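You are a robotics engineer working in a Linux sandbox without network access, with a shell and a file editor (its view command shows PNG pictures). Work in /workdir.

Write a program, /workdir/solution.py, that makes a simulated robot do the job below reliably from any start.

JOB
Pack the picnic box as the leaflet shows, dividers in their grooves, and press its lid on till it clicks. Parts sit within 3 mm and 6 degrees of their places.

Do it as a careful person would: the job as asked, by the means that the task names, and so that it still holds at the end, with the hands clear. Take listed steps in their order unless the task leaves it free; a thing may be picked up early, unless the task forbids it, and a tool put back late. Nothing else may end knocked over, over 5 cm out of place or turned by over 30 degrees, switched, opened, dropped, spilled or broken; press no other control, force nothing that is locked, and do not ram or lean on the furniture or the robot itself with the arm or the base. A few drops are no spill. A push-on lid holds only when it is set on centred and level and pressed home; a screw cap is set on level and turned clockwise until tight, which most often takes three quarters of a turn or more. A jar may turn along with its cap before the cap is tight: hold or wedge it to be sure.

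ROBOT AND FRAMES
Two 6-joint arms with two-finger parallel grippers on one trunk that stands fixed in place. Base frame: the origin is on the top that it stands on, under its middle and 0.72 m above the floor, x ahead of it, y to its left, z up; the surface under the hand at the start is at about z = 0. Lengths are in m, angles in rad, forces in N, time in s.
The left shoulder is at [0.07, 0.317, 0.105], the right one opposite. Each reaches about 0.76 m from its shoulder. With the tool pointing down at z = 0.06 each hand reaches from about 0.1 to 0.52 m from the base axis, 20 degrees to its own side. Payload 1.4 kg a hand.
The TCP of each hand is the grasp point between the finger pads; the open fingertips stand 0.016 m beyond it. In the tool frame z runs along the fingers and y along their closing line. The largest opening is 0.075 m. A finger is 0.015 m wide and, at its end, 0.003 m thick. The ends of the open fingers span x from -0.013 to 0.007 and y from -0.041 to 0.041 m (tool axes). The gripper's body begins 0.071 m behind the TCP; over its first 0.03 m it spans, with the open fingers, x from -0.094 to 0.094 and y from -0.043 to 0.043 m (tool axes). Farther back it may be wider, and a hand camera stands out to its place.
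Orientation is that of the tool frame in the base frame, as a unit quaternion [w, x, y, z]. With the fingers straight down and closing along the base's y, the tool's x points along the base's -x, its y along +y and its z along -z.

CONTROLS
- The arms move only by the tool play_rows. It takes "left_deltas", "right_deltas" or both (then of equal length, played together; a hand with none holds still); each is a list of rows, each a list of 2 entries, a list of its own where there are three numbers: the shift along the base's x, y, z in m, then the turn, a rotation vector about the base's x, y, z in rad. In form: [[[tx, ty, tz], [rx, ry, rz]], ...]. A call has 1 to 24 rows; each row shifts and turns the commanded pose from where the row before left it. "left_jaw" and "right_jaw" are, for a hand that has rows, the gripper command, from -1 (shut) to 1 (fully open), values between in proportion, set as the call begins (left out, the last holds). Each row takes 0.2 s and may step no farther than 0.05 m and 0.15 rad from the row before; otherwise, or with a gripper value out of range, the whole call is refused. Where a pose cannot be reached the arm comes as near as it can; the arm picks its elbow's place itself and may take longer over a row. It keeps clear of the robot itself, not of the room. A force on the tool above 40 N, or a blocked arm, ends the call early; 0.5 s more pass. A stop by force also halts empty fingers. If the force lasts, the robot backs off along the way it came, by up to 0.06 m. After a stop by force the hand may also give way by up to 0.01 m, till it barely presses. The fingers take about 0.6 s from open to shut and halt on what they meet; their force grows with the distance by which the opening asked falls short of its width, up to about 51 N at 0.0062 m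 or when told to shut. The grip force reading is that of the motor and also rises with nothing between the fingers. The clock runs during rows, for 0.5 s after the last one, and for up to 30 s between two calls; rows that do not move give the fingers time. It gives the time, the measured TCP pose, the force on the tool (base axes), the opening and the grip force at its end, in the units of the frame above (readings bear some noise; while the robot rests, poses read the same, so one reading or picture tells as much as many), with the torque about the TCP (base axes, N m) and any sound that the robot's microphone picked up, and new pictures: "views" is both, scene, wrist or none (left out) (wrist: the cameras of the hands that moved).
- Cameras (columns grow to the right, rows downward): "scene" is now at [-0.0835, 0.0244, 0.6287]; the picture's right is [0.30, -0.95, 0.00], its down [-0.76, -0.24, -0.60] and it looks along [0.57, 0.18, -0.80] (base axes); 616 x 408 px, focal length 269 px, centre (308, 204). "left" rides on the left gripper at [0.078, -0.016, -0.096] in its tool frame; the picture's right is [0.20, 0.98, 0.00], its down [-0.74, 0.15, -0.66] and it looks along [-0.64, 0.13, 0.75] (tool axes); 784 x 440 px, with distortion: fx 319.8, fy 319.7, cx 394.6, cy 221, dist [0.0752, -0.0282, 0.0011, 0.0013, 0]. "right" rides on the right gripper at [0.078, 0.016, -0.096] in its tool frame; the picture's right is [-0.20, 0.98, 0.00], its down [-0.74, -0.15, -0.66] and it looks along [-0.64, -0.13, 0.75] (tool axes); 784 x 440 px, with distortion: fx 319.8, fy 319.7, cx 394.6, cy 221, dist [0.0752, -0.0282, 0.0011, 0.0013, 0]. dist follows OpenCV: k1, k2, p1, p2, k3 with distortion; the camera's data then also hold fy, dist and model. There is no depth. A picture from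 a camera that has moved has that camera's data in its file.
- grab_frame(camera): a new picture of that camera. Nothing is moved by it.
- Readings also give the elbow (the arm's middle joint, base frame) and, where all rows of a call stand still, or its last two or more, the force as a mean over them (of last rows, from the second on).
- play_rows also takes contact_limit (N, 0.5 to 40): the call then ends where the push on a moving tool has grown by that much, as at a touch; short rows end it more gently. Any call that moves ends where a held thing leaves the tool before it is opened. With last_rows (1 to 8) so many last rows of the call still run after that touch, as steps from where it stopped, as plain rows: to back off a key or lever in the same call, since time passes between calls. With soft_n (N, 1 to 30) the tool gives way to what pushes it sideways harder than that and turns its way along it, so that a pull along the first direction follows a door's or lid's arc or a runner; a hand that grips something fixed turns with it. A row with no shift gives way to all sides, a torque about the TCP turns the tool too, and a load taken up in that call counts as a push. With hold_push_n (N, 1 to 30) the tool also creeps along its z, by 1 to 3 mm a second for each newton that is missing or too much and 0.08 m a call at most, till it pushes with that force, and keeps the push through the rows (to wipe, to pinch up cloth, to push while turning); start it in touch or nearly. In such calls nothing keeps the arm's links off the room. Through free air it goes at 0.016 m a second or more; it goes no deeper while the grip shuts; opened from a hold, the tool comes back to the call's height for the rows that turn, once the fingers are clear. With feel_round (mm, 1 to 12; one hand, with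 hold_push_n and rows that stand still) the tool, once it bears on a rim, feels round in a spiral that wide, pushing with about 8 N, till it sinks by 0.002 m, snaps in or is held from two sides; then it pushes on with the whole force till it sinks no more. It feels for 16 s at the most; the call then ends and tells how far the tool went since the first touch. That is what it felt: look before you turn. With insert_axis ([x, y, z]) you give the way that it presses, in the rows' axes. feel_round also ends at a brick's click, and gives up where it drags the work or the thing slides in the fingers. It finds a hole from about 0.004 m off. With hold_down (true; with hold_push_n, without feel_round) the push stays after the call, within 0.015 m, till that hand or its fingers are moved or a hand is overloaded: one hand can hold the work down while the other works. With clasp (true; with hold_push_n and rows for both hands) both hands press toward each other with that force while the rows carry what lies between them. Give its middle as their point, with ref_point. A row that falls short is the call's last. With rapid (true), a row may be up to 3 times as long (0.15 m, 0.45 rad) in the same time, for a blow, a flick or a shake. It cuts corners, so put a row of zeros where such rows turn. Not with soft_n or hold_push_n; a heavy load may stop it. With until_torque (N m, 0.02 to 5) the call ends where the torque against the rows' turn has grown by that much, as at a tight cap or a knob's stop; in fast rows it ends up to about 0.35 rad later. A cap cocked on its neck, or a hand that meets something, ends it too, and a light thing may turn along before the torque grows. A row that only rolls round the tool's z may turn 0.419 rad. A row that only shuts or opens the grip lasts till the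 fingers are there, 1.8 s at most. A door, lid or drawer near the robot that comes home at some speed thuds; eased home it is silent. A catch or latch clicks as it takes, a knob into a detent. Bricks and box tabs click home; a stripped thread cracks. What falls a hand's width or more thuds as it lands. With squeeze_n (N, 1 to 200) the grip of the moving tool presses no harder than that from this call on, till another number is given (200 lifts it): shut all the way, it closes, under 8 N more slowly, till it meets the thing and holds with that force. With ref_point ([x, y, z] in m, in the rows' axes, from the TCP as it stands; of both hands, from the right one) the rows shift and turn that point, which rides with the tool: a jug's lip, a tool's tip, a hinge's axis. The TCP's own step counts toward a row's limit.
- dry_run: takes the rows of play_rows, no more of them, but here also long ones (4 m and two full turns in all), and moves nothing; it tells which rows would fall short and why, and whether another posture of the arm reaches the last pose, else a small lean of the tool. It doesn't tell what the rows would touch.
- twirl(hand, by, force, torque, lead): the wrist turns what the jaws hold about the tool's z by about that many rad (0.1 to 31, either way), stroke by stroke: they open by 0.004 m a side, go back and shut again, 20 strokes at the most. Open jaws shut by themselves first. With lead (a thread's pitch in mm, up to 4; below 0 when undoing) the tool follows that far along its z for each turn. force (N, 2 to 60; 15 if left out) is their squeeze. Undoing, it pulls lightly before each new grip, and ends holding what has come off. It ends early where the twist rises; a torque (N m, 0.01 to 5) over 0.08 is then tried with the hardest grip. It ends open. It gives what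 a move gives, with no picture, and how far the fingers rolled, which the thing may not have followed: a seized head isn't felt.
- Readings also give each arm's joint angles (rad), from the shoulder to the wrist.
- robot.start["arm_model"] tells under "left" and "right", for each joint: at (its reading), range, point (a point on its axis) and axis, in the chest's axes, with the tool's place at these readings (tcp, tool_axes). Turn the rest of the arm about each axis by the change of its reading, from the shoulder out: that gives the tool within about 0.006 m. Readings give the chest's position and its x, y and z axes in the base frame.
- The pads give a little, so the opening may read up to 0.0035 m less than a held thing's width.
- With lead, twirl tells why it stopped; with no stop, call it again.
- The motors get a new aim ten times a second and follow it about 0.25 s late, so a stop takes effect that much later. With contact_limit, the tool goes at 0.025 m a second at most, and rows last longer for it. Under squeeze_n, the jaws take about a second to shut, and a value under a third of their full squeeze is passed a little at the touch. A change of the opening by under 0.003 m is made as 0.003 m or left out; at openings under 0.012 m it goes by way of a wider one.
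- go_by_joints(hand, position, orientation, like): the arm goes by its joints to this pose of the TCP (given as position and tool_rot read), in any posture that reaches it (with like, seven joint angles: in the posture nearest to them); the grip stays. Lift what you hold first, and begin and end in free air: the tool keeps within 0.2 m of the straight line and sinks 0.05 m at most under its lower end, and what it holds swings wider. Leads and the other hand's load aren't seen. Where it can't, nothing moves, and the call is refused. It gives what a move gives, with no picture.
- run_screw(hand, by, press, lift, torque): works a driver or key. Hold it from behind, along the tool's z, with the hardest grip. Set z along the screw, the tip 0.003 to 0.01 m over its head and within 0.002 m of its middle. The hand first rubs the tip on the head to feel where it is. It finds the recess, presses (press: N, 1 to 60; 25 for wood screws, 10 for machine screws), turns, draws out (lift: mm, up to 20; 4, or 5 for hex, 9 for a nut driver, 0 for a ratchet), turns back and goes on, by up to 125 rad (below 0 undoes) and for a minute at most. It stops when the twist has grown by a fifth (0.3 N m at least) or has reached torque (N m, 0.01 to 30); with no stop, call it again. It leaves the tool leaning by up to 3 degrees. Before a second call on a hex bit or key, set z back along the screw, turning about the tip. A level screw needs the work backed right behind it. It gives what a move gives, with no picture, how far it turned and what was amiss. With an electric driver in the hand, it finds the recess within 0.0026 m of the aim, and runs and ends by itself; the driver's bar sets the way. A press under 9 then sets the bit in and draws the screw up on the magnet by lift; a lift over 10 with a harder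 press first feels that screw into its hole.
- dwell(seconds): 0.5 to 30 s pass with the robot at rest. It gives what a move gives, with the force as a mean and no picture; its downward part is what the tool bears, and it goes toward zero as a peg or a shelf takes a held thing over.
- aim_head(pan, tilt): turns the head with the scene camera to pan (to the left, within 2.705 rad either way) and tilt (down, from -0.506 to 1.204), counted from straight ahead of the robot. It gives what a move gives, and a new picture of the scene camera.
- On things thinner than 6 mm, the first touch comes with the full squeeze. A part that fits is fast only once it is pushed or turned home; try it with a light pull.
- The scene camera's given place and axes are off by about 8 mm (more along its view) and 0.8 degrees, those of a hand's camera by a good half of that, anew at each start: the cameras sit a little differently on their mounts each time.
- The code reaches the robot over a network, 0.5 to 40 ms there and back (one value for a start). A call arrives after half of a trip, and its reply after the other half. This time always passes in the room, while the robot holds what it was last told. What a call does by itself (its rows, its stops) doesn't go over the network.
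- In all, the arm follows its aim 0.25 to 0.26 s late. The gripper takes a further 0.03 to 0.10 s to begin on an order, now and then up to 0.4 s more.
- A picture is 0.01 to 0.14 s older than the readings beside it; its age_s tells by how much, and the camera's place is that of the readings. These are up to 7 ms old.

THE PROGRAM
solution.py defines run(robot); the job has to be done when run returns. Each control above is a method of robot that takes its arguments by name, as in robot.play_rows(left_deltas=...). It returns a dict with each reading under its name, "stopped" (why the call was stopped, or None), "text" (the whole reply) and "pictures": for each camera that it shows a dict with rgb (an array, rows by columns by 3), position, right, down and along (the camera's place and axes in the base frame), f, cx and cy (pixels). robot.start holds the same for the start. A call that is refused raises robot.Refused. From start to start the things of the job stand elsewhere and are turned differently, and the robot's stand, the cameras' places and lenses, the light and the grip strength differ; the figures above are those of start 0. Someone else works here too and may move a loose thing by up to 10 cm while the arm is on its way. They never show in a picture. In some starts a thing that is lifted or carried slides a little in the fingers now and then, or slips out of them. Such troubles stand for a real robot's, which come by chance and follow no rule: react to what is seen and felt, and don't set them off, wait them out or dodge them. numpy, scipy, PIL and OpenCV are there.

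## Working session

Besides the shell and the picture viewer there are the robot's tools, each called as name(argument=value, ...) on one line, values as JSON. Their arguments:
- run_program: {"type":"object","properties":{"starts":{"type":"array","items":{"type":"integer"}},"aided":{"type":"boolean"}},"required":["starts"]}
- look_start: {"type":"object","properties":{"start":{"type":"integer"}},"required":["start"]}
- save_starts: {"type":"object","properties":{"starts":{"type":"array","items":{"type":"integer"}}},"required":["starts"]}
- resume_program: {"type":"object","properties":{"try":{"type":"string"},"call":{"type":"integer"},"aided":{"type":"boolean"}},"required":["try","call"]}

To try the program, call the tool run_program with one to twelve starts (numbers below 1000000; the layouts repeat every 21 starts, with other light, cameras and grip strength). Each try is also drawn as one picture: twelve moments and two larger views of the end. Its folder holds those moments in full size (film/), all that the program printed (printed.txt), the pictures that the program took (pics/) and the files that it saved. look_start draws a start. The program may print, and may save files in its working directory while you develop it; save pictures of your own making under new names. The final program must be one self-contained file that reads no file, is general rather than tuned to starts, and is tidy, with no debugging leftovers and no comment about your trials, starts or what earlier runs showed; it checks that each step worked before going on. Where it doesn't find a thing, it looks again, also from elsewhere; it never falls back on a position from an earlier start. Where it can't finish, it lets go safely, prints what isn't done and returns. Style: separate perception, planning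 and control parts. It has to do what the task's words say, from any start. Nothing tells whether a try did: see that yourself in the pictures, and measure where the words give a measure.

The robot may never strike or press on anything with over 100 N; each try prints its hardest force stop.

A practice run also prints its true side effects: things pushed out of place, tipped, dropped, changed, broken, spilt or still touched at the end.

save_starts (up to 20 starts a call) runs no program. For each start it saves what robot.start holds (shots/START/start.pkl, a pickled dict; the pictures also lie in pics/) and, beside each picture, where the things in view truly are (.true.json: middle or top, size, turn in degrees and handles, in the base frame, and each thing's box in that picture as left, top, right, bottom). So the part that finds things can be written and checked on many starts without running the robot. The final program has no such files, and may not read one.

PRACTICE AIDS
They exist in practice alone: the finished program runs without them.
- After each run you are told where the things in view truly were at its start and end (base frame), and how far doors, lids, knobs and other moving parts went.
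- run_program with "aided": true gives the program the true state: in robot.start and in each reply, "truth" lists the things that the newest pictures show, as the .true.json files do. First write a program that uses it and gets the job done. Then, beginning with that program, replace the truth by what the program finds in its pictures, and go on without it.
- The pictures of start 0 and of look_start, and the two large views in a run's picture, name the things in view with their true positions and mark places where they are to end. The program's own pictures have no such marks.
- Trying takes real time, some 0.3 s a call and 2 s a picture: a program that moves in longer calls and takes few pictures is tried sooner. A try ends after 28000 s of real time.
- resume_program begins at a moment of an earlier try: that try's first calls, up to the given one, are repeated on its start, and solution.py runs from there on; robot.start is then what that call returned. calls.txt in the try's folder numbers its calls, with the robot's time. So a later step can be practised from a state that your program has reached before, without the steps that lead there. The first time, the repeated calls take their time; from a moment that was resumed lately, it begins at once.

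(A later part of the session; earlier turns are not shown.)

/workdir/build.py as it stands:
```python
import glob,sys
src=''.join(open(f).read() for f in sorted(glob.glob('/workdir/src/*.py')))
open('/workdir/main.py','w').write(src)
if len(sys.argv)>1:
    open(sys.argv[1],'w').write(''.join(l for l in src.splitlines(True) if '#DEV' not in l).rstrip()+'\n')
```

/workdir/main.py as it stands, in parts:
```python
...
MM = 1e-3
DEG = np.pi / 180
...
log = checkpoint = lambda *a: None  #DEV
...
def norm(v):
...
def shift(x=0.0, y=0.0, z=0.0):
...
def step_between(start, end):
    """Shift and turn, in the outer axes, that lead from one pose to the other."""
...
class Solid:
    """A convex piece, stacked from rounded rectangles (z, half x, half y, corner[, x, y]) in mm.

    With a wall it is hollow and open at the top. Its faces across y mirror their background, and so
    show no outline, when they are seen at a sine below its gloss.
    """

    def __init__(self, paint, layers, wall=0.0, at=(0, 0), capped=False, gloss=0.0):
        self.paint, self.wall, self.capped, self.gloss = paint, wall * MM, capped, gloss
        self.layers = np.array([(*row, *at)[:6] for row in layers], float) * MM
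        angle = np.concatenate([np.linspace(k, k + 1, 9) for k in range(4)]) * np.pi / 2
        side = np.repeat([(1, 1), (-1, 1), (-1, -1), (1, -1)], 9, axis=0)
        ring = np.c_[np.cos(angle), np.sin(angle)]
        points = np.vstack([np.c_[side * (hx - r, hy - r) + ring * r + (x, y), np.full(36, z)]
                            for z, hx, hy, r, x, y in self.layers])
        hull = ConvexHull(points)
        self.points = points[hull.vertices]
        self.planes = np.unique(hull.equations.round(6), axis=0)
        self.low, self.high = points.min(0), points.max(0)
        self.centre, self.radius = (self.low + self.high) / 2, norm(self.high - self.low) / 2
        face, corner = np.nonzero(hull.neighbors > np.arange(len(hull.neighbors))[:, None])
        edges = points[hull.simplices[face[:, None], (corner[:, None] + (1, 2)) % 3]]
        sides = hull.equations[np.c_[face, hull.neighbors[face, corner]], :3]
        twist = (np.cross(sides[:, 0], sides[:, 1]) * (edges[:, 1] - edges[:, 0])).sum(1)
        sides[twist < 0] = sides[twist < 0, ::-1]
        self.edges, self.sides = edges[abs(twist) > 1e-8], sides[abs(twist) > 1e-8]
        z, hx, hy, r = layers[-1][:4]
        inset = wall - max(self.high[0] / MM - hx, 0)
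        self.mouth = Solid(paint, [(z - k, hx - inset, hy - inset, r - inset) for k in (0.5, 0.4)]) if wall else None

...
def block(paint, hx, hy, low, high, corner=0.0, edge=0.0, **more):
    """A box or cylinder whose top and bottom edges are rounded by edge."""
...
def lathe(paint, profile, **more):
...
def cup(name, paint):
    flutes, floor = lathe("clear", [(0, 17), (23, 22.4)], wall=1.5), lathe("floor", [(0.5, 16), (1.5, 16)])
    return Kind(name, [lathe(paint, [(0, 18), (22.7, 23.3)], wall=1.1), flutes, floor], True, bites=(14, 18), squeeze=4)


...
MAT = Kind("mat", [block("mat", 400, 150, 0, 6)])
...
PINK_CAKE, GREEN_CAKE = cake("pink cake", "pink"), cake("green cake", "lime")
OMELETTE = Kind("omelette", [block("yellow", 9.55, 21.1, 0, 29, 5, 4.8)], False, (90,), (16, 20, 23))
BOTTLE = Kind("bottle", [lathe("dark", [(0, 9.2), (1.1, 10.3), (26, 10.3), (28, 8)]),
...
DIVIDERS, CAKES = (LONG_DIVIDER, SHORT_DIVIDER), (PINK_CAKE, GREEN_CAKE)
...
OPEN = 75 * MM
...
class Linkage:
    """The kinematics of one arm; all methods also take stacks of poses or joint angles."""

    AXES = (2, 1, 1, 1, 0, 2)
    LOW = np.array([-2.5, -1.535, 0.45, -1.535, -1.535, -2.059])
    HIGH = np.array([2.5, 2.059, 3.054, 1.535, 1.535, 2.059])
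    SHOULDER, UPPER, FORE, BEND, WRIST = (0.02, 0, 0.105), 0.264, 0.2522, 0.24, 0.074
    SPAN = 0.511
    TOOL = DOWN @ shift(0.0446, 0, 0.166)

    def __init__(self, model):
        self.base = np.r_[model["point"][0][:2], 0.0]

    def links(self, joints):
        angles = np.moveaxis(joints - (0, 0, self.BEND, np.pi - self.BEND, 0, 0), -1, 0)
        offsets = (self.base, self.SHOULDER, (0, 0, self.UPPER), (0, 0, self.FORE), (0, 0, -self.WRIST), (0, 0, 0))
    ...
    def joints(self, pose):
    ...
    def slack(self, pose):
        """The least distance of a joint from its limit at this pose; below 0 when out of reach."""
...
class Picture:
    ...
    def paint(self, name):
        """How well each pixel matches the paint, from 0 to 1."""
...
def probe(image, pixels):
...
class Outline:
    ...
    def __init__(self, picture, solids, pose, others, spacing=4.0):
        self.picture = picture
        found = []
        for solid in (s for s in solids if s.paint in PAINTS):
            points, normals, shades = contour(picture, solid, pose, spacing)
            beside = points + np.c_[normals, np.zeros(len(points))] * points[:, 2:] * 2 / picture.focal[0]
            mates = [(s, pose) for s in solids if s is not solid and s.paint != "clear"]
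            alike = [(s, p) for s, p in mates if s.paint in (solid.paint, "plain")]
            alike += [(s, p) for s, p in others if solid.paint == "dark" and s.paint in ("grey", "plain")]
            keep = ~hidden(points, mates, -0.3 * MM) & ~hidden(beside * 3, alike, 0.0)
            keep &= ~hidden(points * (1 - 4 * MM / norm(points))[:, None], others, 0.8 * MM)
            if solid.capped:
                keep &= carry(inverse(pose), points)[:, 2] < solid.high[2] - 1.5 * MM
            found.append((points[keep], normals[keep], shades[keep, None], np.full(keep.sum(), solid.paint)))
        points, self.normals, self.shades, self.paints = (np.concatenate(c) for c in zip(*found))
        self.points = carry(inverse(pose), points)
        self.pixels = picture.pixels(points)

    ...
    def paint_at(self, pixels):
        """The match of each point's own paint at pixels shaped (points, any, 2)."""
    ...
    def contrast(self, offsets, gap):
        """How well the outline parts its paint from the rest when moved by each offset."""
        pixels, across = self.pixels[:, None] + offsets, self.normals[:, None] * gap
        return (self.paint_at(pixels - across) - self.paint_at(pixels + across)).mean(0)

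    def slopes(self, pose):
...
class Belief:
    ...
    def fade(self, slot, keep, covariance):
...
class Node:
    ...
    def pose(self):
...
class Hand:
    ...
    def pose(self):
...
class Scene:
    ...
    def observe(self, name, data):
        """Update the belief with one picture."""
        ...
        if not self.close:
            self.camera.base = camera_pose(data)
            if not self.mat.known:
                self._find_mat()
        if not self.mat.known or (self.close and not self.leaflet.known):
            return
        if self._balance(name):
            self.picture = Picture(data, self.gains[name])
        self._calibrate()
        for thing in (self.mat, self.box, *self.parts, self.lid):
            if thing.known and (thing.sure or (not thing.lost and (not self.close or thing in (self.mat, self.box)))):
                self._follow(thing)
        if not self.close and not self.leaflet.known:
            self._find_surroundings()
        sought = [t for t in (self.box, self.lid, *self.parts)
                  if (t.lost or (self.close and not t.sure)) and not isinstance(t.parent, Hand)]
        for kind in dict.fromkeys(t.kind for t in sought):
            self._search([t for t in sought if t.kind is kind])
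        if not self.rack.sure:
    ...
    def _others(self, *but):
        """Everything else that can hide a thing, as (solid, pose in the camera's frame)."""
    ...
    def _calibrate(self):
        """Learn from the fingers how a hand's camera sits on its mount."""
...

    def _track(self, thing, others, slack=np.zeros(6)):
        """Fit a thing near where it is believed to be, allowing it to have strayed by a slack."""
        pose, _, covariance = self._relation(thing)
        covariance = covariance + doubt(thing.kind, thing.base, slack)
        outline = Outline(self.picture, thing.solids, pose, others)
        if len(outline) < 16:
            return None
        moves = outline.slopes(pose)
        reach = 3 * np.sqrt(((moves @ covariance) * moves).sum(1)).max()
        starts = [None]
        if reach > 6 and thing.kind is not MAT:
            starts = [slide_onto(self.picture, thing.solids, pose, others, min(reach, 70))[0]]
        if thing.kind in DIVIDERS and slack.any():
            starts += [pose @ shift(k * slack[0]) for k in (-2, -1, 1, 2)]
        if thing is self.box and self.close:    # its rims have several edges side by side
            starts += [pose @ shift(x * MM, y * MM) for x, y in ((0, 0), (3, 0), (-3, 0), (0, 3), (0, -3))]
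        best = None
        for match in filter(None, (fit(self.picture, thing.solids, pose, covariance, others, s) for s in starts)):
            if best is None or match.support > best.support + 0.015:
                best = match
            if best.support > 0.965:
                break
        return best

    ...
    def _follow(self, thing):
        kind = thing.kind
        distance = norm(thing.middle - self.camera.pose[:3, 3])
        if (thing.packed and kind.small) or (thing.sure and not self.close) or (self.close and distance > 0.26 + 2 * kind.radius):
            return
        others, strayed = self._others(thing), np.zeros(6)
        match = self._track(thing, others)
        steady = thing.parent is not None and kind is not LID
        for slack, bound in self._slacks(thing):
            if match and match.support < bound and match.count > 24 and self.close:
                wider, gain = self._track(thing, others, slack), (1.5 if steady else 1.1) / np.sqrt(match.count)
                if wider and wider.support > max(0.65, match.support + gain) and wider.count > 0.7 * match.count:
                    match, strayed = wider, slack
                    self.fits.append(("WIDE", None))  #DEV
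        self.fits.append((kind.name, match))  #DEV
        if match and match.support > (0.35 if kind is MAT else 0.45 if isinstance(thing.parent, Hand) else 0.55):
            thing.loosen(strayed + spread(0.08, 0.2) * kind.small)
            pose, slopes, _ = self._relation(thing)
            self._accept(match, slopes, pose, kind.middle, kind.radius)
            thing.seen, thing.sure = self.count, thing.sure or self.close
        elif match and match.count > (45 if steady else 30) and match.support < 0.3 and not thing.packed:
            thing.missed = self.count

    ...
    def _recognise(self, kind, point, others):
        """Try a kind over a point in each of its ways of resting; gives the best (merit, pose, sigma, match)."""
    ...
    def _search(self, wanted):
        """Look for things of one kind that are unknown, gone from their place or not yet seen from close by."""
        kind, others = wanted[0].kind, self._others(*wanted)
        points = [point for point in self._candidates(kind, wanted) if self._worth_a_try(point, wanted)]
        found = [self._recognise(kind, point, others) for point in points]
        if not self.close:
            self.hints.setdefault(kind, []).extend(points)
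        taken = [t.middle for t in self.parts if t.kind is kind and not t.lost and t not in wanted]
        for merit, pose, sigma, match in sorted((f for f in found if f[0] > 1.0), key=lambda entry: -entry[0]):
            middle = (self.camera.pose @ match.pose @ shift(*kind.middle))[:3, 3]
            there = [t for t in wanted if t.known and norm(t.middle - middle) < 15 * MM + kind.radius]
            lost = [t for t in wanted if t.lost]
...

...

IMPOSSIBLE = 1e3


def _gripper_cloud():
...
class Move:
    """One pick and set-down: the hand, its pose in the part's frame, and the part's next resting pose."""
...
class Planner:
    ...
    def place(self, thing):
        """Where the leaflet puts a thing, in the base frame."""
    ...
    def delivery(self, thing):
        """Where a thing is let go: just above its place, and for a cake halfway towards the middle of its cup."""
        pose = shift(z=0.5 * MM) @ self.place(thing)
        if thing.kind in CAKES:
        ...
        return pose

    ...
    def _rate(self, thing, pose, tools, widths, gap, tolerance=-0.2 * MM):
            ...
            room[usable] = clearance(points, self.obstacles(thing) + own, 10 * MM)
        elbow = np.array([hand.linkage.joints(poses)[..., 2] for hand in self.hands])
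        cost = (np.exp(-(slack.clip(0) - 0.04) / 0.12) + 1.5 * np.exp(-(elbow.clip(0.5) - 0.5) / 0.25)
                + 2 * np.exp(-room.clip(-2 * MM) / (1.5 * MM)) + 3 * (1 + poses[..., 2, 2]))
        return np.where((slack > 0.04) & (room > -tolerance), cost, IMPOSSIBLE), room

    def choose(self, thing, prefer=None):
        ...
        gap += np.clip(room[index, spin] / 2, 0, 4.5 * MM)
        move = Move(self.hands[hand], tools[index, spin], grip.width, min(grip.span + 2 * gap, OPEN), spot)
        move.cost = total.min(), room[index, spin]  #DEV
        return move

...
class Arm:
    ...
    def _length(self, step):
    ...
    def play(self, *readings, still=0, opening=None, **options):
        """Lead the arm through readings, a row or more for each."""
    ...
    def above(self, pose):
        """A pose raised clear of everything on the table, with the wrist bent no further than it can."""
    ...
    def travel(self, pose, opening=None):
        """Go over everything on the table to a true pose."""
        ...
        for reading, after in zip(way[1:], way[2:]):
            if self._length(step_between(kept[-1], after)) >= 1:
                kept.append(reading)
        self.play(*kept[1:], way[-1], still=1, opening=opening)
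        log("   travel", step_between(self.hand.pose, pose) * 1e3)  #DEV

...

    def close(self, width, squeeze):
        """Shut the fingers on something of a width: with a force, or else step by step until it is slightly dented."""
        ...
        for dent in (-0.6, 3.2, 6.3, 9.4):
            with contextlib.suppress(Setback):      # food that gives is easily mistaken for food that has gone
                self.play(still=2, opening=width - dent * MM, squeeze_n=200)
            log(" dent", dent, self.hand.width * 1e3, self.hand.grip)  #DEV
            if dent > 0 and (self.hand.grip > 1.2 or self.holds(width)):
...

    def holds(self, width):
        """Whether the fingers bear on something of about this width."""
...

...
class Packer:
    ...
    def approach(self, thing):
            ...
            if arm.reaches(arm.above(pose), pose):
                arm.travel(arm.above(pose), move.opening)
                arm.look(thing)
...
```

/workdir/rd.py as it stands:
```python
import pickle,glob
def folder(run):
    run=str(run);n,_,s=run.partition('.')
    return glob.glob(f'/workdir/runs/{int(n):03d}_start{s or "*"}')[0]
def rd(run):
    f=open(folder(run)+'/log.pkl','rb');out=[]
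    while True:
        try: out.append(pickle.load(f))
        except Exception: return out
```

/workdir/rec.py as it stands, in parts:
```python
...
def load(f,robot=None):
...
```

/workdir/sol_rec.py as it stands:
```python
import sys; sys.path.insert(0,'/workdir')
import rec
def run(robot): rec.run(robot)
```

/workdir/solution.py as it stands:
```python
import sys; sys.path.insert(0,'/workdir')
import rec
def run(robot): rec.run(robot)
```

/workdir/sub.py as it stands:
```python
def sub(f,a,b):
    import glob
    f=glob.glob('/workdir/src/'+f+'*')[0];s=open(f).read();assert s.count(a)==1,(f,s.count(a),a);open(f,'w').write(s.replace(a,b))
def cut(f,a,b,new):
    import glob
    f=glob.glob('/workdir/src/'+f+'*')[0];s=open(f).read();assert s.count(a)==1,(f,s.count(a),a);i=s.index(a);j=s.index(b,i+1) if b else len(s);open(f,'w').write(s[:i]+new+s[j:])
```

```bash
cd /workdir && cp -r src src_bak1 && cat > e.py <<'E'
from sub import *
# soft food
cut('f','    def close(self, width, squeeze):','    def holds(self, width):','''    def work_jaws(self, **order):
        """Give the fingers an order and time; food that gives in them is easily reported as gone, so that is ignored."""
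        with contextlib.suppress(Setback):
            self.play(still=1, **order)

    def close(self, width, squeeze):
        """Shut the fingers on something of a width: with a force, or else as lightly as they can, and halt them there."""
        if squeeze:
            return self.play(still=1, opening=0, squeeze_n=squeeze)
        start, force = self.hand.width, 1
        for tries_left in (2, 1, 0):
            self.work_jaws(opening=0, squeeze_n=force)
            if self.hand.grip > 4:
                self.work_jaws()
            log(" nip", start * 1e3, force, self.hand.width * 1e3, self.hand.grip)  #DEV
            if self.hand.width < width - 1.9 * MM or not tries_left:
                break
            force = min(self.hand.grip + 0.6, 3) if self.hand.grip > 1.3 else 1
            self.work_jaws(opening=start, squeeze_n=200)
        self.work_jaws(opening=self.hand.width + 0.2 * MM, squeeze_n=200)

''')
sub('f','''            with contextlib.suppress(Setback):
                self.play(still=1)
            forces.append''','''            self.work_jaws()
            forces.append''')
sub('f','arm.travel(arm.above(pose), move.opening)','arm.travel(arm.above(pose), move.opening - 7 * MM * (not thing.kind.squeeze))')
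sub('f','''            if self._length(step_between(kept[-1], after)) >= 1:
                kept.append(reading)
        self.play(*kept[1:], way[-1], still=1, opening=opening)''','''            turned = abs(self.hand.linkage.joints(after) - self.hand.linkage.joints(kept[-1]))[:3].max()
            if self._length(step_between(kept[-1], after)) >= 1 or turned > self.SWING:
                kept.append(reading)
        self.play(*kept[1:], way[-1], still=2, opening=opening)''')
sub('e','''        move = Move(self.hands[hand], tools[index, spin], grip.width, min(grip.span + 2 * gap, OPEN), spot)
''','''        opening = grip.span + 2 * gap
        if not kind.squeeze:
            opening = grip.width + max(run_up for run_up in RUN_UPS if run_up <= max(opening - grip.width, RUN_UPS[0]))
        move = Move(self.hands[hand], tools[index, spin], grip.width, min(opening, OPEN), spot)
''')
sub('e','''IMPOSSIBLE = 1e3
''','''IMPOSSIBLE = 1e3
RUN_UPS = np.array([3.9, 6.9, 9.9]) * MM    # lightly shut fingers close in 3 mm steps; from here, one ends in a slight dent
''')
sub('e','1.5 * np.exp(-(elbow.clip(0.5) - 0.5) / 0.25)\n','1.5 * np.exp(-straight / 0.25) + 3 * np.exp(-straight / 0.07)\n')
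sub('e','elbow = np.array([hand.linkage.joints(poses)[..., 2] for hand in self.hands])','straight = np.array([hand.linkage.joints(poses)[..., 2] - 0.5 for hand in self.hands]).clip(0)')
sub('b','SPAN = 0.511','SPAN = 0.504')
# cakes
sub('b','lathe("clear", [(0, 17), (23, 22.4)], wall=1.5)','lathe("clear", [(0, 17), (23, 22.4)], wall=4)')
sub('e','pose = shift(z=0.5 * MM) @ self.place(thing)','pose = shift(z=(3 if thing.kind in CAKES else 0.5) * MM) @ self.place(thing)')
# omelette
sub('b','''    show no outline, when they are seen at a sine below its gloss.''','''    show no outline, when they are seen at a sine below its gloss. One that blends has the box's own paint.''')
sub('b','''capped=False, gloss=0.0):
        self.paint, self.wall, self.capped, self.gloss = paint, wall * MM, capped, gloss''','''capped=False, gloss=0.0, blends=False):
        self.paint, self.wall, self.capped, self.gloss, self.blends = paint, wall * MM, capped, gloss, blends''')
sub('b','block("yellow", 9.55, 21.1, 0, 29, 5, 4.8)','block("yellow", 9.55, 21.1, 0, 29, 5, 4.8, blends=True)')
sub('c','''        self.picture = picture
        found = []''','''        self.picture, self.blends = picture, solids[0].blends
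        found = []''')
sub('c','''        return (self.paint_at(pixels - across) - self.paint_at(pixels + across)).mean(0)
''','''        inside, outside = self.paint_at(pixels - across), self.paint_at(pixels + across)
        if self.blends:
            step = probe(self.picture.rgb, pixels - across) - probe(self.picture.rgb, pixels + across)
            outside *= 1 - 0.6 * inside * (norm(step) / 20).clip(0, 1)
        return (inside - outside).mean(0)
''')
sub('d','''        if thing is self.box and self.close:    # its''','''        if thing.kind.mark.blends and slack.any():
            starts += [pose @ shift(x * MM, y * MM) for x, y in ((0, 0), (2, 0), (-2, 0), (0, 2), (0, -2))]
        if thing is self.box and self.close:    # its''')
sub('d','''        found = [self._recognise(kind, point, others) for point in points]
''','''        if kind.mark.blends and self.close and self.focus in wanted and self.focus.parent is self.box:
            points += [self.focus.middle + (x, y, 0) for x, y in itertools.product((0, -0.02, 0.02), repeat=2)]
        found = [self._recognise(kind, point, others) for point in points]
''')
# regain
sub('d','''        self._calibrate()
''','''        self._calibrate()
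        self._regain()
''')
sub('d','''    def _track(self, thing, others''','''    def _regain(self):
        """If the mat is out of place in a hand's picture, see whether the arm stands higher or lower than believed."""
        hand, others, belief = self.camera.parent, self._others(self.mat), self.belief
        match = hand and self._track(self.mat, others)
        if not match or match.count < 60 or match.support > 0.55:
            return
        best, plain, cov = (0.75, belief.mean.copy(), belief.cov.copy()), belief.mean.copy(), belief.cov
        belief.fade(hand.play, np.ones(6), np.diag((np.array([0.5, 1.5, 1.5, 1.5, 0.5, 0.5]) * DEG) ** 2))
        for droop in (0, -1.5, 1.5, -3, 3):
            belief.mean[hand.play] = plain[hand.play] + droop * DEG * np.array([0, 1, 1, 1, 0, 0])
            match = self._track(self.mat, others)
            if match and match.count > 60 and match.support > best[0]:
                best = match.support, belief.mean.copy(), cov
        _, belief.mean, belief.cov = best
        self.fits.append(("REGAIN %.2f" % best[0], match))  #DEV

    def _track(self, thing, others''')
sub('d','(0.35 if kind is MAT else 0.45 if isinstance(thing.parent, Hand) else 0.55)','(0.35 if kind is MAT and not self.close else 0.45 if isinstance(thing.parent, Hand) else 0.55)')
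E
python3 e.py && python3 build.py && cat > a.py <<'E'
import rec,sys
from main import *
import main as M
for n in (152,172,192,206):
        sc,name,data,truth=rec.load('runs/022_start1/snap/%04dl.pkl'%n);h=sc.hands[name];p0=h.pose.copy()
        sc.observe(name,data)
        print(n,h.joints.round(2),(sc.belief.mean[h.play]/DEG).round(1),(step_between(p0,h.pose)*1e3).round(0),' | '.join(f'{k[:16]} {m.support:.2f}/{m.count}' if m else k for k,m in sc.fits if m or k=='WIDE'))
E
python3 a.py; python3 replay.py 22.14 490 506
```

```text
152 [ 0.5  1.1  0.5  1.   0.  -0.1] [-0.1 -1.4 -2.4 -1.3  0.2 -0.1] [ 10.   6.  33.  46. -75.  -1.] fingers 0.91/171 | REGAIN 0.93 0.51/140 | mat 1.00/110 | roll 1.00/72 | roll 0.97/95 | lid 0.67/168
172 [ 0.5  1.1  0.5  1.   0.1 -0. ] [-0.3 -1.  -2.4 -1.2  0.  -0.2] [ 10.   3.  28.  39. -69.  -4.] fingers 0.94/172 | REGAIN 0.89 0.11/140 | mat 0.98/122 | roll 1.00/81 | roll 0.99/102 | WIDE | lid 0.82/181
192 [ 0.7  1.1  0.3  1.1  0.  -0.1] [-0.1 -1.6 -2.  -2.1  0.  -0.2] [ 10.   8.  34.  66. -76.  -2.] fingers 0.87/172 | REGAIN 0.99 0.57/122 | mat 0.99/67 | roll 0.99/68
206 [ 0.5  1.1  0.4  1.   0.1 -0.1] [-0.1 -1.4 -2.4 -2.   0.3 -0.1] [ 11.   7.  34.  52. -86.   2.] fingers 0.91/172 | REGAIN 1.00 0.57/138 | mat 1.00/55 | roll 1.00/66 | roll 0.97/89 | lid 0.68/149
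490 l H err(-1.4 0.8 -0.9) true(55.9 -26.2 55.0) t0/1 box93 LD97 SD82 ome98
492 l H err(-1.8 0.7 -0.9) true(57.3 -26.2 19.0) t0/0 box81 LD97 SD89 ome86 lid98
494 l H err(-1.8 0.0 -0.5) true(56.6 -25.5 19.0) t0/0 box87 LD99 SD92 ome78 lid98
497 l B err(-1.1 0.2 -0.6) true(56.6 -25.5 19.0) t0/0 box92 LD98 SD79 ome90
500 l B err(-7.8 9.6 -3.3) true(56.6 -25.5 19.0) t85/0 box97 LD90 SD89 lid82 ome*72
501 s B err(-7.8 9.6 -3.3) true(56.6 -25.5 19.0) t85/0 ome33
504 l B err(-0.6 0.1 -0.1) true(56.6 -25.5 19.0) t0/0 box95 LD94 SD98 ome*87
```

```bash
cd /workdir && cat rv.py; python3 rv.py 22.14 1 784 440 500 504
```

```text
"""rv.py run scale w h idx[:x:y].. : replay with current code and draw overlays to v/a.png"""
import sys
from replay import *
from mont import mont
s=float(sys.argv[2]);w,h=int(sys.argv[3]),int(sys.argv[4]);ids={int(a.split(':')[0]):[int(v) for v in a.split(':')[1:]] or ([392,220] if w>700 else [385,290]) for a in sys.argv[5:]};ims=[];lab=[]
for n,nm,sc,truth in replay(sys.argv[1],max(ids),min(ids)):
    if n in ids:
        x,y=ids[n];im=cv2.cvtColor((255*(sc.picture.rgb.clip(0,255)/255)**.8).astype('u1'),cv2.COLOR_RGB2BGR)
        if sc.close: im=cv2.rotate(im,cv2.ROTATE_180)
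        x0,y0=x-w//2,y-h//2
        im=cv2.resize(cv2.copyMakeBorder(im,200,200,200,200,0)[y0+200:y0+200+h,x0+200:x0+200+w],None,fx=s,fy=s,interpolation=cv2.INTER_CUBIC)
        for _,m in sc.fits:
            if m is None: continue
            o,e,st,miss,sw=m.dbg
            for u,k,dd in zip(o.pixels,st,miss):
                if sc.close: u=sc.picture.size-1-u
                cv2.circle(im,tuple(np.round((u-(x0,y0)+.5)*s-.5).astype(int)),1,(0,255,0) if k>.1 and abs(dd)<.5 else (255,255,0) if k>.1 and abs(dd)<1 else (255,0,255),-1)
        ims.append(im);lab.append(str(n))
mont(ims,'/workdir/v/a.png',max(1,int(1600/(w*s))) if len(ims)>1 else 1,1,labels=lab,rot=False)
```

View /workdir/v/a.png

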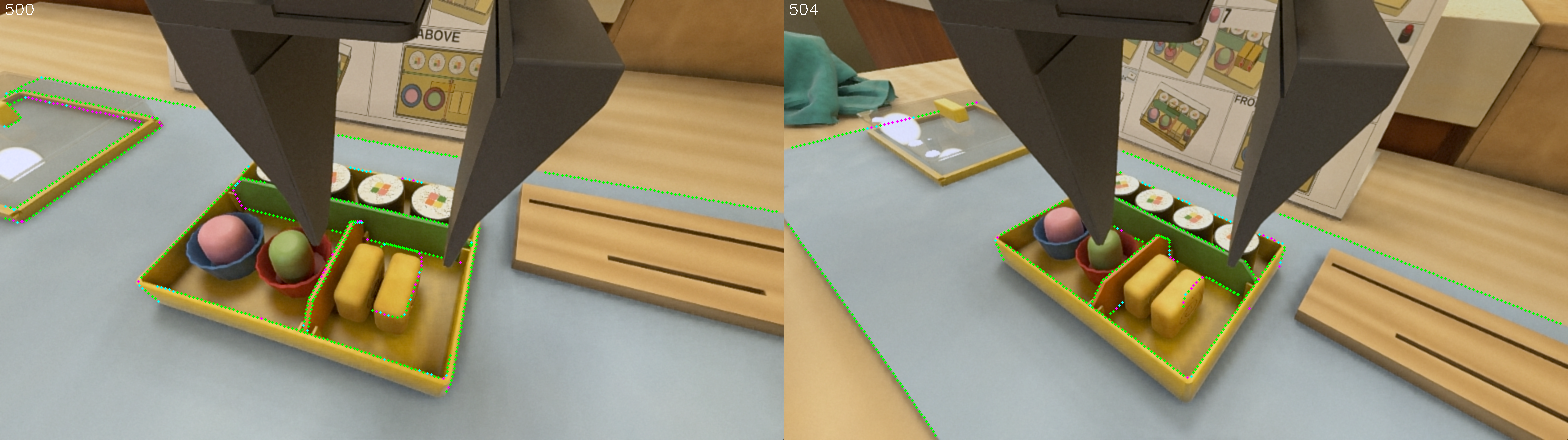

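```bash
cd /workdir && cat sol_rec.py > solution.py && python3 smoke.py
```

```text
smoke ok
```

run_program(starts=[1,5,14,3,9,13], aided=true)

```text
start 1: the program ran to its end; ended at 712 s after 573 calls; force stops 0; side effects: none; picture: runs/028_start1/film.png
truly, at the start (base frame, m): seaweed rice roll middle [0.61, 0.596, 0.021], turned 89.0 degrees; long divider middle [0.297, 0.021, 0.026], turned -135.0 degrees; short divider middle [0.269, 0.049, 0.026], turned -135.0 degrees; sauce bottle middle [0.256, 0.08, 0.026], turned -147.0 degrees; seaweed rice roll middle [0.544, 0.695, 0.015], turned 108.0 degrees; seaweed rice roll middle [0.21, 0.397, 0.015], turned -78.0 degrees; seaweed rice roll middle [0.372, 0.492, 0.015], turned 126.0 degrees; fluted cup middle [0.402, 0.414, 0.017], turned -162.0 degrees; fluted cup middle [0.194, 0.203, 0.017], turned -78.0 degrees; rice cake middle [0.038, 0.128, 0.016], turned 38.0 degrees; omelette slice middle [0.179, 0.01, 0.021], turned -56.0 degrees; omelette slice middle [0.114, 0.019, 0.015], turned 149.0 degrees; snap lid middle [0.654, 0.463, 0.031], turned -135.0 degrees; flags drawer middle [0.437, -0.414, 0.042], slid to 0.0 (shut 0.0, open 0.22); candles drawer middle [0.437, -0.414, -0.098], slid to 0.0 (shut 0.0, open 0.22); cake plate middle [0.556, -0.433, 0.176], turned -45.0 degrees
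truly, at the end (base frame, m): seaweed rice roll middle [0.406, 0.193, 0.025], turned 83.0 degrees; long divider middle [0.404, 0.224, 0.027], turned 45.0 degrees; short divider middle [0.362, 0.245, 0.027], turned -45.0 degrees; sauce bottle middle [0.316, 0.201, 0.03], turned -54.0 degrees; seaweed rice roll middle [0.375, 0.164, 0.025], turned 36.0 degrees; seaweed rice roll middle [0.466, 0.254, 0.025], turned -120.0 degrees; seaweed rice roll middle [0.438, 0.223, 0.025], turned -86.0 degrees; fluted cup middle [0.418, 0.302, 0.021], turned -161.0 degrees; rice cake middle [0.419, 0.301, 0.029], turned 28.0 degrees; fluted cup middle [0.383, 0.265, 0.021], turned -42.0 degrees; rice cake middle [0.383, 0.264, 0.029], turned -171.0 degrees; omelette slice middle [0.335, 0.217, 0.025], turned 45.0 degrees; omelette slice middle [0.349, 0.235, 0.025], turned 44.0 degrees; snap lid middle [0.391, 0.238, 0.051], turned -136.0 degrees; flags drawer middle [0.437, -0.414, 0.042], slid to 0.0 (shut 0.0, open 0.22); picnic box middle [0.391, 0.238, 0.019], turned -135.0 degrees
truly, parts that move: flags drawer slides from 0 (shut) to 220 (open) mm: 0 at the start, 0 to 0 on the way, 0 at the end; candles drawer slides from 0 (shut) to 220 (open) mm: 0 at the start, 0 to 0 on the way, 0 at the end
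Setback with the roll: the hand does not get where it should
The box is packed and its lid has clicked home.

start 5: the program ran to its end; ended at 768 s after 615 calls; force stops 0; side effects: none; picture: runs/028_start5/film.png
truly, at the start (base frame, m): seaweed rice roll middle [0.221, 0.355, 0.021], turned 28.0 degrees; long divider middle [0.445, -0.325, 0.026], turned -90.0 degrees; short divider middle [0.405, -0.325, 0.026], turned -90.0 degrees; sauce bottle middle [0.498, -0.394, 0.026], turned -116.0 degrees; seaweed rice roll middle [0.184, 0.224, 0.018], turned 80.0 degrees; seaweed rice roll middle [0.255, 0.21, 0.021], turned -90.0 degrees; seaweed rice roll middle [0.141, 0.006, 0.015], turned -156.0 degrees; fluted cup middle [0.092, 0.073, 0.011], turned 175.0 degrees; rice cake middle [0.214, -0.232, 0.022], turned -10.0 degrees; fluted cup middle [0.105, -0.114, 0.011], turned -135.0 degrees; rice cake middle [0.219, -0.304, 0.022], turned -40.0 degrees; omelette slice middle [0.331, -0.309, 0.021], turned 21.0 degrees; omelette slice middle [0.315, -0.445, 0.018], turned 162.0 degrees; snap lid middle [0.385, 0.24, 0.031], turned -90.0 degrees; picnic box middle [0.36, -0.102, 0.019], turned -90.0 degrees; picnic lunch kit board middle [0.35, -0.03, 0.009], turned -90.0 degrees
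truly, at the end (base frame, m): seaweed rice roll middle [0.401, -0.167, 0.025], turned 47.0 degrees; long divider middle [0.377, -0.102, 0.027], turned 90.0 degrees; short divider middle [0.333, -0.119, 0.027], turned 0.0 degrees; sauce bottle middle [0.334, -0.182, 0.03], turned -16.0 degrees; seaweed rice roll middle [0.4, -0.04, 0.025], turned -164.0 degrees; seaweed rice roll middle [0.402, -0.124, 0.025], turned 15.0 degrees; seaweed rice roll middle [0.401, -0.082, 0.025], turned -156.0 degrees; fluted cup middle [0.335, -0.038, 0.021], turned 106.0 degrees; rice cake middle [0.333, -0.038, 0.029], turned 90.0 degrees; fluted cup middle [0.333, -0.09, 0.021], turned -94.0 degrees; rice cake middle [0.332, -0.089, 0.029], turned 73.0 degrees; omelette slice middle [0.333, -0.134, 0.025], turned 89.0 degrees; omelette slice middle [0.335, -0.156, 0.025], turned -90.0 degrees; snap lid middle [0.358, -0.103, 0.051], turned -90.0 degrees; teal class t-shirt middle [0.303, 0.534, 0.032], its own corners (two of the hem, then the upper outer ends) [[0.224, 0.53, 0.001], [0.296, 0.538, 0.001], [0.352, 0.436, 0.001], [0.248, 0.611, 0.001]], the middle of its top edge [0.387, 0.512, 0.005], 21% lying open; picnic box middle [0.358, -0.103, 0.019], turned -90.0 degrees
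The box is packed and its lid has clicked home.

start 14: the program ran to its end; ended at 654 s after 535 calls; force stops 0; side effects: none; picture: runs/028_start14/film.png
truly, at the start (base frame, m): long divider middle [0.297, 0.021, 0.026], turned -135.0 degrees; short divider middle [0.269, 0.049, 0.026], turned -135.0 degrees; sauce bottle middle [0.163, 0.071, 0.026], turned -135.0 degrees; seaweed rice roll middle [0.639, 0.64, 0.021], turned -82.0 degrees; seaweed rice roll middle [0.541, 0.534, 0.021], turned -135.0 degrees; seaweed rice roll middle [0.395, 0.447, 0.021], turned -108.0 degrees; fluted cup middle [0.324, 0.386, 0.017], turned 139.0 degrees; rice cake middle [0.188, 0.286, 0.016], turned -16.0 degrees; fluted cup middle [0.261, 0.346, 0.015], turned -66.0 degrees; rice cake middle [0.105, 0.151, 0.022], turned -165.0 degrees; omelette slice middle [0.162, -0.001, 0.019], turned 73.0 degrees; omelette slice middle [0.238, 0.116, 0.021], turned 90.0 degrees; snap lid middle [0.654, 0.463, 0.031], turned -135.0 degrees; flags drawer middle [0.437, -0.414, 0.042], slid to 0.0 (shut 0.0, open 0.22); candles drawer middle [0.437, -0.414, -0.098], slid to 0.0 (shut 0.0, open 0.22); picnic lunch kit board middle [0.438, 0.297, 0.009], turned -135.0 degrees
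truly, at the end (base frame, m): seaweed rice roll middle [0.376, 0.162, 0.025], turned -71.0 degrees; long divider middle [0.404, 0.222, 0.027], turned -135.0 degrees; short divider middle [0.363, 0.242, 0.027], turned 135.0 degrees; sauce bottle middle [0.318, 0.198, 0.03], turned -20.0 degrees; seaweed rice roll middle [0.406, 0.191, 0.025], turned -135.0 degrees; seaweed rice roll middle [0.437, 0.22, 0.025], turned -29.0 degrees; seaweed rice roll middle [0.466, 0.25, 0.025], turned -167.0 degrees; fluted cup middle [0.419, 0.298, 0.021], turned 112.0 degrees; rice cake middle [0.419, 0.298, 0.029], turned -166.0 degrees; fluted cup middle [0.383, 0.263, 0.021], turned -135.0 degrees; rice cake middle [0.382, 0.263, 0.029], turned -165.0 degrees; omelette slice middle [0.335, 0.214, 0.025], turned -135.0 degrees; omelette slice middle [0.351, 0.231, 0.025], turned 45.0 degrees; snap lid middle [0.392, 0.236, 0.051], turned -135.0 degrees; flags drawer middle [0.437, -0.414, 0.042], slid to 0.0 (shut 0.0, open 0.22); picnic box middle [0.392, 0.236, 0.019], turned -135.0 degrees
truly, parts that move: flags drawer slides from 0 (shut) to 220 (open) mm: 0 at the start, 0 to 0 on the way, 0 at the end; candles drawer slides from 0 (shut) to 220 (open) mm: 0 at the start, 0 to 0 on the way, 0 at the end
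Setback with the roll: it was something else
Setback with the roll: the arm does not reach there
Setback with the green cake: the fingers did not close on it
The box is packed and its lid has clicked home.

start 3: the program ran to its end; ended at 671 s after 517 calls; force stops 0; side effects: picnic cake1 broken; picture: runs/028_start3/film.png
truly, at the start (base frame, m): seaweed rice roll middle [0.622, 0.701, 0.018], turned -69.0 degrees; long divider middle [0.297, 0.021, 0.026], turned -135.0 degrees; short divider middle [0.269, 0.049, 0.026], turned -135.0 degrees; sauce bottle middle [0.357, -0.022, 0.02], turned 137.0 degrees; seaweed rice roll middle [0.525, 0.668, 0.015], turned -142.0 degrees; seaweed rice roll middle [0.287, 0.355, 0.021], turned 97.0 degrees; seaweed rice roll middle [0.355, 0.545, 0.015], turned -34.0 degrees; fluted cup middle [0.466, 0.401, 0.017], turned -24.0 degrees; rice cake middle [0.092, 0.132, 0.022], turned 64.0 degrees; fluted cup middle [0.268, 0.282, 0.017], turned 139.0 degrees; rice cake middle [0.168, 0.19, 0.022], turned -139.0 degrees; omelette slice middle [0.218, 0.071, 0.021], turned -150.0 degrees; omelette slice middle [0.302, -0.09, 0.01], turned 130.0 degrees; snap lid middle [0.687, 0.441, 0.031], turned 38.0 degrees; flags drawer middle [0.437, -0.414, 0.042], slid to 0.0 (shut 0.0, open 0.22); cupcake middle [0.532, -0.409, 0.192]
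truly, at the end (base frame, m): seaweed rice roll middle [0.379, 0.163, 0.025], turned -127.0 degrees; long divider middle [0.406, 0.224, 0.027], turned 45.0 degrees; short divider middle [0.365, 0.244, 0.027], turned -45.0 degrees; sauce bottle middle [0.319, 0.2, 0.03], turned -135.0 degrees; seaweed rice roll middle [0.408, 0.192, 0.025], turned 148.0 degrees; seaweed rice roll middle [0.468, 0.252, 0.025], turned 55.0 degrees; seaweed rice roll middle [0.438, 0.221, 0.025], turned -84.0 degrees; fluted cup middle [0.421, 0.301, 0.021], turned -11.0 degrees; rice cake middle [0.421, 0.301, 0.029], turned -118.0 degrees; fluted cup middle [0.385, 0.265, 0.021], turned -169.0 degrees; rice cake middle [0.384, 0.264, 0.029], turned 111.0 degrees; omelette slice middle [0.354, 0.231, 0.025], turned -132.0 degrees; omelette slice middle [0.337, 0.217, 0.025], turned 45.0 degrees; snap lid middle [0.393, 0.238, 0.051], turned 45.0 degrees; flags drawer middle [0.437, -0.414, 0.042], slid to 0.0 (shut 0.0, open 0.22); picnic box middle [0.393, 0.238, 0.019], turned -135.0 degrees
truly, parts that move: flags drawer slides from 0 (shut) to 220 (open) mm: 0 at the start, 0 to 0 on the way, 0 at the end
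Setback with the roll: the arm would be overstretched
Setback with the roll: no grip reaches it
Setback with the roll: the hand does not get where it should
Setback with the roll: the hand does not get where it should
The box is packed and its lid has clicked home.

start 9: the program ran to its end; ended at 943 s after 708 calls; force stops 3, the hardest at 41 N; side effects: picnic cake2 broken; picture: runs/028_start9/film.png
truly, at the start (base frame, m): seaweed rice roll middle [0.617, 0.641, 0.021], turned 11.0 degrees; long divider middle [0.297, 0.021, 0.026], turned -135.0 degrees; short divider middle [0.269, 0.049, 0.026], turned -135.0 degrees; sauce bottle middle [0.31, -0.079, 0.01], turned -134.0 degrees; seaweed rice roll middle [0.559, 0.578, 0.021], turned 59.0 degrees; seaweed rice roll middle [0.247, 0.399, 0.015], turned -179.0 degrees; seaweed rice roll middle [0.429, 0.617, 0.015], turned -178.0 degrees; fluted cup middle [0.377, 0.473, 0.014], turned -139.0 degrees; rice cake middle [0.074, 0.055, 0.014], turned -38.0 degrees; fluted cup middle [0.205, 0.33, 0.011], turned -27.0 degrees; rice cake middle [0.245, 0.239, 0.022], turned -75.0 degrees; omelette slice middle [0.161, 0.088, 0.021], turned -157.0 degrees; omelette slice middle [0.367, -0.012, 0.018], turned -126.0 degrees; snap lid middle [0.709, 0.464, 0.031], turned 49.0 degrees; flags drawer middle [0.437, -0.414, 0.042], slid to 0.0 (shut 0.0, open 0.22); candles drawer middle [0.437, -0.414, -0.098], slid to 0.0 (shut 0.0, open 0.22)
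truly, at the end (base frame, m): seaweed rice roll middle [0.379, 0.162, 0.025], turned 87.0 degrees; long divider middle [0.406, 0.224, 0.027], turned -135.0 degrees; short divider middle [0.364, 0.244, 0.027], turned 135.0 degrees; sauce bottle middle [0.317, 0.2, 0.03], turned 86.0 degrees; seaweed rice roll middle [0.408, 0.193, 0.025], turned 19.0 degrees; seaweed rice roll middle [0.467, 0.252, 0.025], turned 142.0 degrees; seaweed rice roll middle [0.438, 0.221, 0.025], turned -54.0 degrees; fluted cup middle [0.422, 0.302, 0.021], turned 142.0 degrees; rice cake middle [0.421, 0.303, 0.029], turned 35.0 degrees; fluted cup middle [0.386, 0.264, 0.021], turned 31.0 degrees; rice cake middle [0.383, 0.265, 0.029], turned -149.0 degrees; omelette slice middle [0.353, 0.234, 0.025], turned 44.0 degrees; omelette slice middle [0.337, 0.216, 0.025], turned 45.0 degrees; snap lid middle [0.709, 0.464, 0.031], turned 49.0 degrees; picnic box middle [0.393, 0.238, 0.019], turned -135.0 degrees; picnic lunch kit board middle [0.438, 0.297, 0.009], turned -135.0 degrees
truly, parts that move: flags drawer slides from 0 (shut) to 220 (open) mm: 0 at the start, 0 to 0 on the way, 0 at the end; candles drawer slides from 0 (shut) to 220 (open) mm: 0 at the start, 0 to 0 on the way, 0 at the end
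Setback with the pink cake: no grip reaches it
Setback with the bottle: stopped in row 6 (right hand): the force on the tool passed its limit at 40 N (the readings are from after the stop); the commanded pose is now the measured one
Setback with the bottle: stopped in row 3 (right hand): the force on the tool passed its limit at 41 N (the readings are from after the stop); the commanded pose is now the measured one
Setback with the bottle: stopped in row 3 (right hand): the force on the tool passed its limit at 40 N (the readings are from after the stop); the commanded pose is now the measured one
Setback with the green cake: the fingers did not close on it
Setback with the green cake: it is not seen in the fingers
The green cake has slipped out of the fingers.
Setback with the green cake: the green cake is not where it was
Setback with the green cake: the fingers did not close on it
Setback with the green cake: the green cake is not where it was
ABORT

start 13: the program ran to its end; ended at 722 s after 589 calls; force stops 0; side effects: none; picture: runs/028_start13/film.png
truly, at the start (base frame, m): seaweed rice roll middle [0.442, 0.68, 0.015], turned -31.0 degrees; long divider middle [0.297, 0.021, 0.026], turned -135.0 degrees; short divider middle [0.269, 0.049, 0.026], turned -135.0 degrees; sauce bottle middle [0.165, 0.014, 0.026], turned 89.0 degrees; seaweed rice roll middle [0.495, 0.637, 0.015], turned 53.0 degrees; seaweed rice roll middle [0.541, 0.534, 0.021], turned -135.0 degrees; seaweed rice roll middle [0.337, 0.477, 0.015], turned -111.0 degrees; fluted cup middle [0.447, 0.536, 0.015], turned 133.0 degrees; rice cake middle [0.252, 0.296, 0.022], turned 130.0 degrees; fluted cup middle [0.225, 0.436, 0.011], turned 5.0 degrees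; rice cake middle [0.128, 0.247, 0.014], turned 43.0 degrees; omelette slice middle [0.114, 0.027, 0.018], turned 140.0 degrees; omelette slice middle [0.343, -0.033, 0.018], turned 180.0 degrees; snap lid middle [0.654, 0.463, 0.031], turned -135.0 degrees; flags drawer middle [0.437, -0.414, 0.042], slid to 0.0 (shut 0.0, open 0.22); cupcake middle [0.532, -0.409, 0.192]
truly, at the end (base frame, m): seaweed rice roll middle [0.408, 0.19, 0.025], turned -44.0 degrees; long divider middle [0.406, 0.222, 0.027], turned -136.0 degrees; short divider middle [0.364, 0.243, 0.027], turned 134.0 degrees; sauce bottle middle [0.317, 0.198, 0.03], turned -171.0 degrees; seaweed rice roll middle [0.377, 0.16, 0.025], turned -7.0 degrees; seaweed rice roll middle [0.437, 0.221, 0.025], turned -175.0 degrees; seaweed rice roll middle [0.468, 0.25, 0.025], turned 169.0 degrees; fluted cup middle [0.422, 0.299, 0.021], turned 70.0 degrees; rice cake middle [0.422, 0.3, 0.029], turned -121.0 degrees; fluted cup middle [0.385, 0.263, 0.021], turned -56.0 degrees; rice cake middle [0.385, 0.264, 0.029], turned 145.0 degrees; omelette slice middle [0.352, 0.231, 0.025], turned -136.0 degrees; omelette slice middle [0.336, 0.216, 0.025], turned -135.0 degrees; snap lid middle [0.393, 0.236, 0.051], turned -136.0 degrees; flags drawer middle [0.437, -0.414, 0.042], slid to 0.0 (shut 0.0, open 0.22); picnic box middle [0.393, 0.236, 0.019], turned -136.0 degrees
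truly, parts that move: flags drawer slides from 0 (shut) to 220 (open) mm: 0 at the start, 0 to 0 on the way, 0 at the end
Setback with the roll: stopped in row 2 (left hand): the held thing left the tool; the commanded pose is now the measured one
Setback with the roll: stopped in row 2 (left hand): the held thing left the tool; the commanded pose is now the measured one
Setback with the green cake: the arm does not reach there
The box is packed and its lid has clicked home.
```

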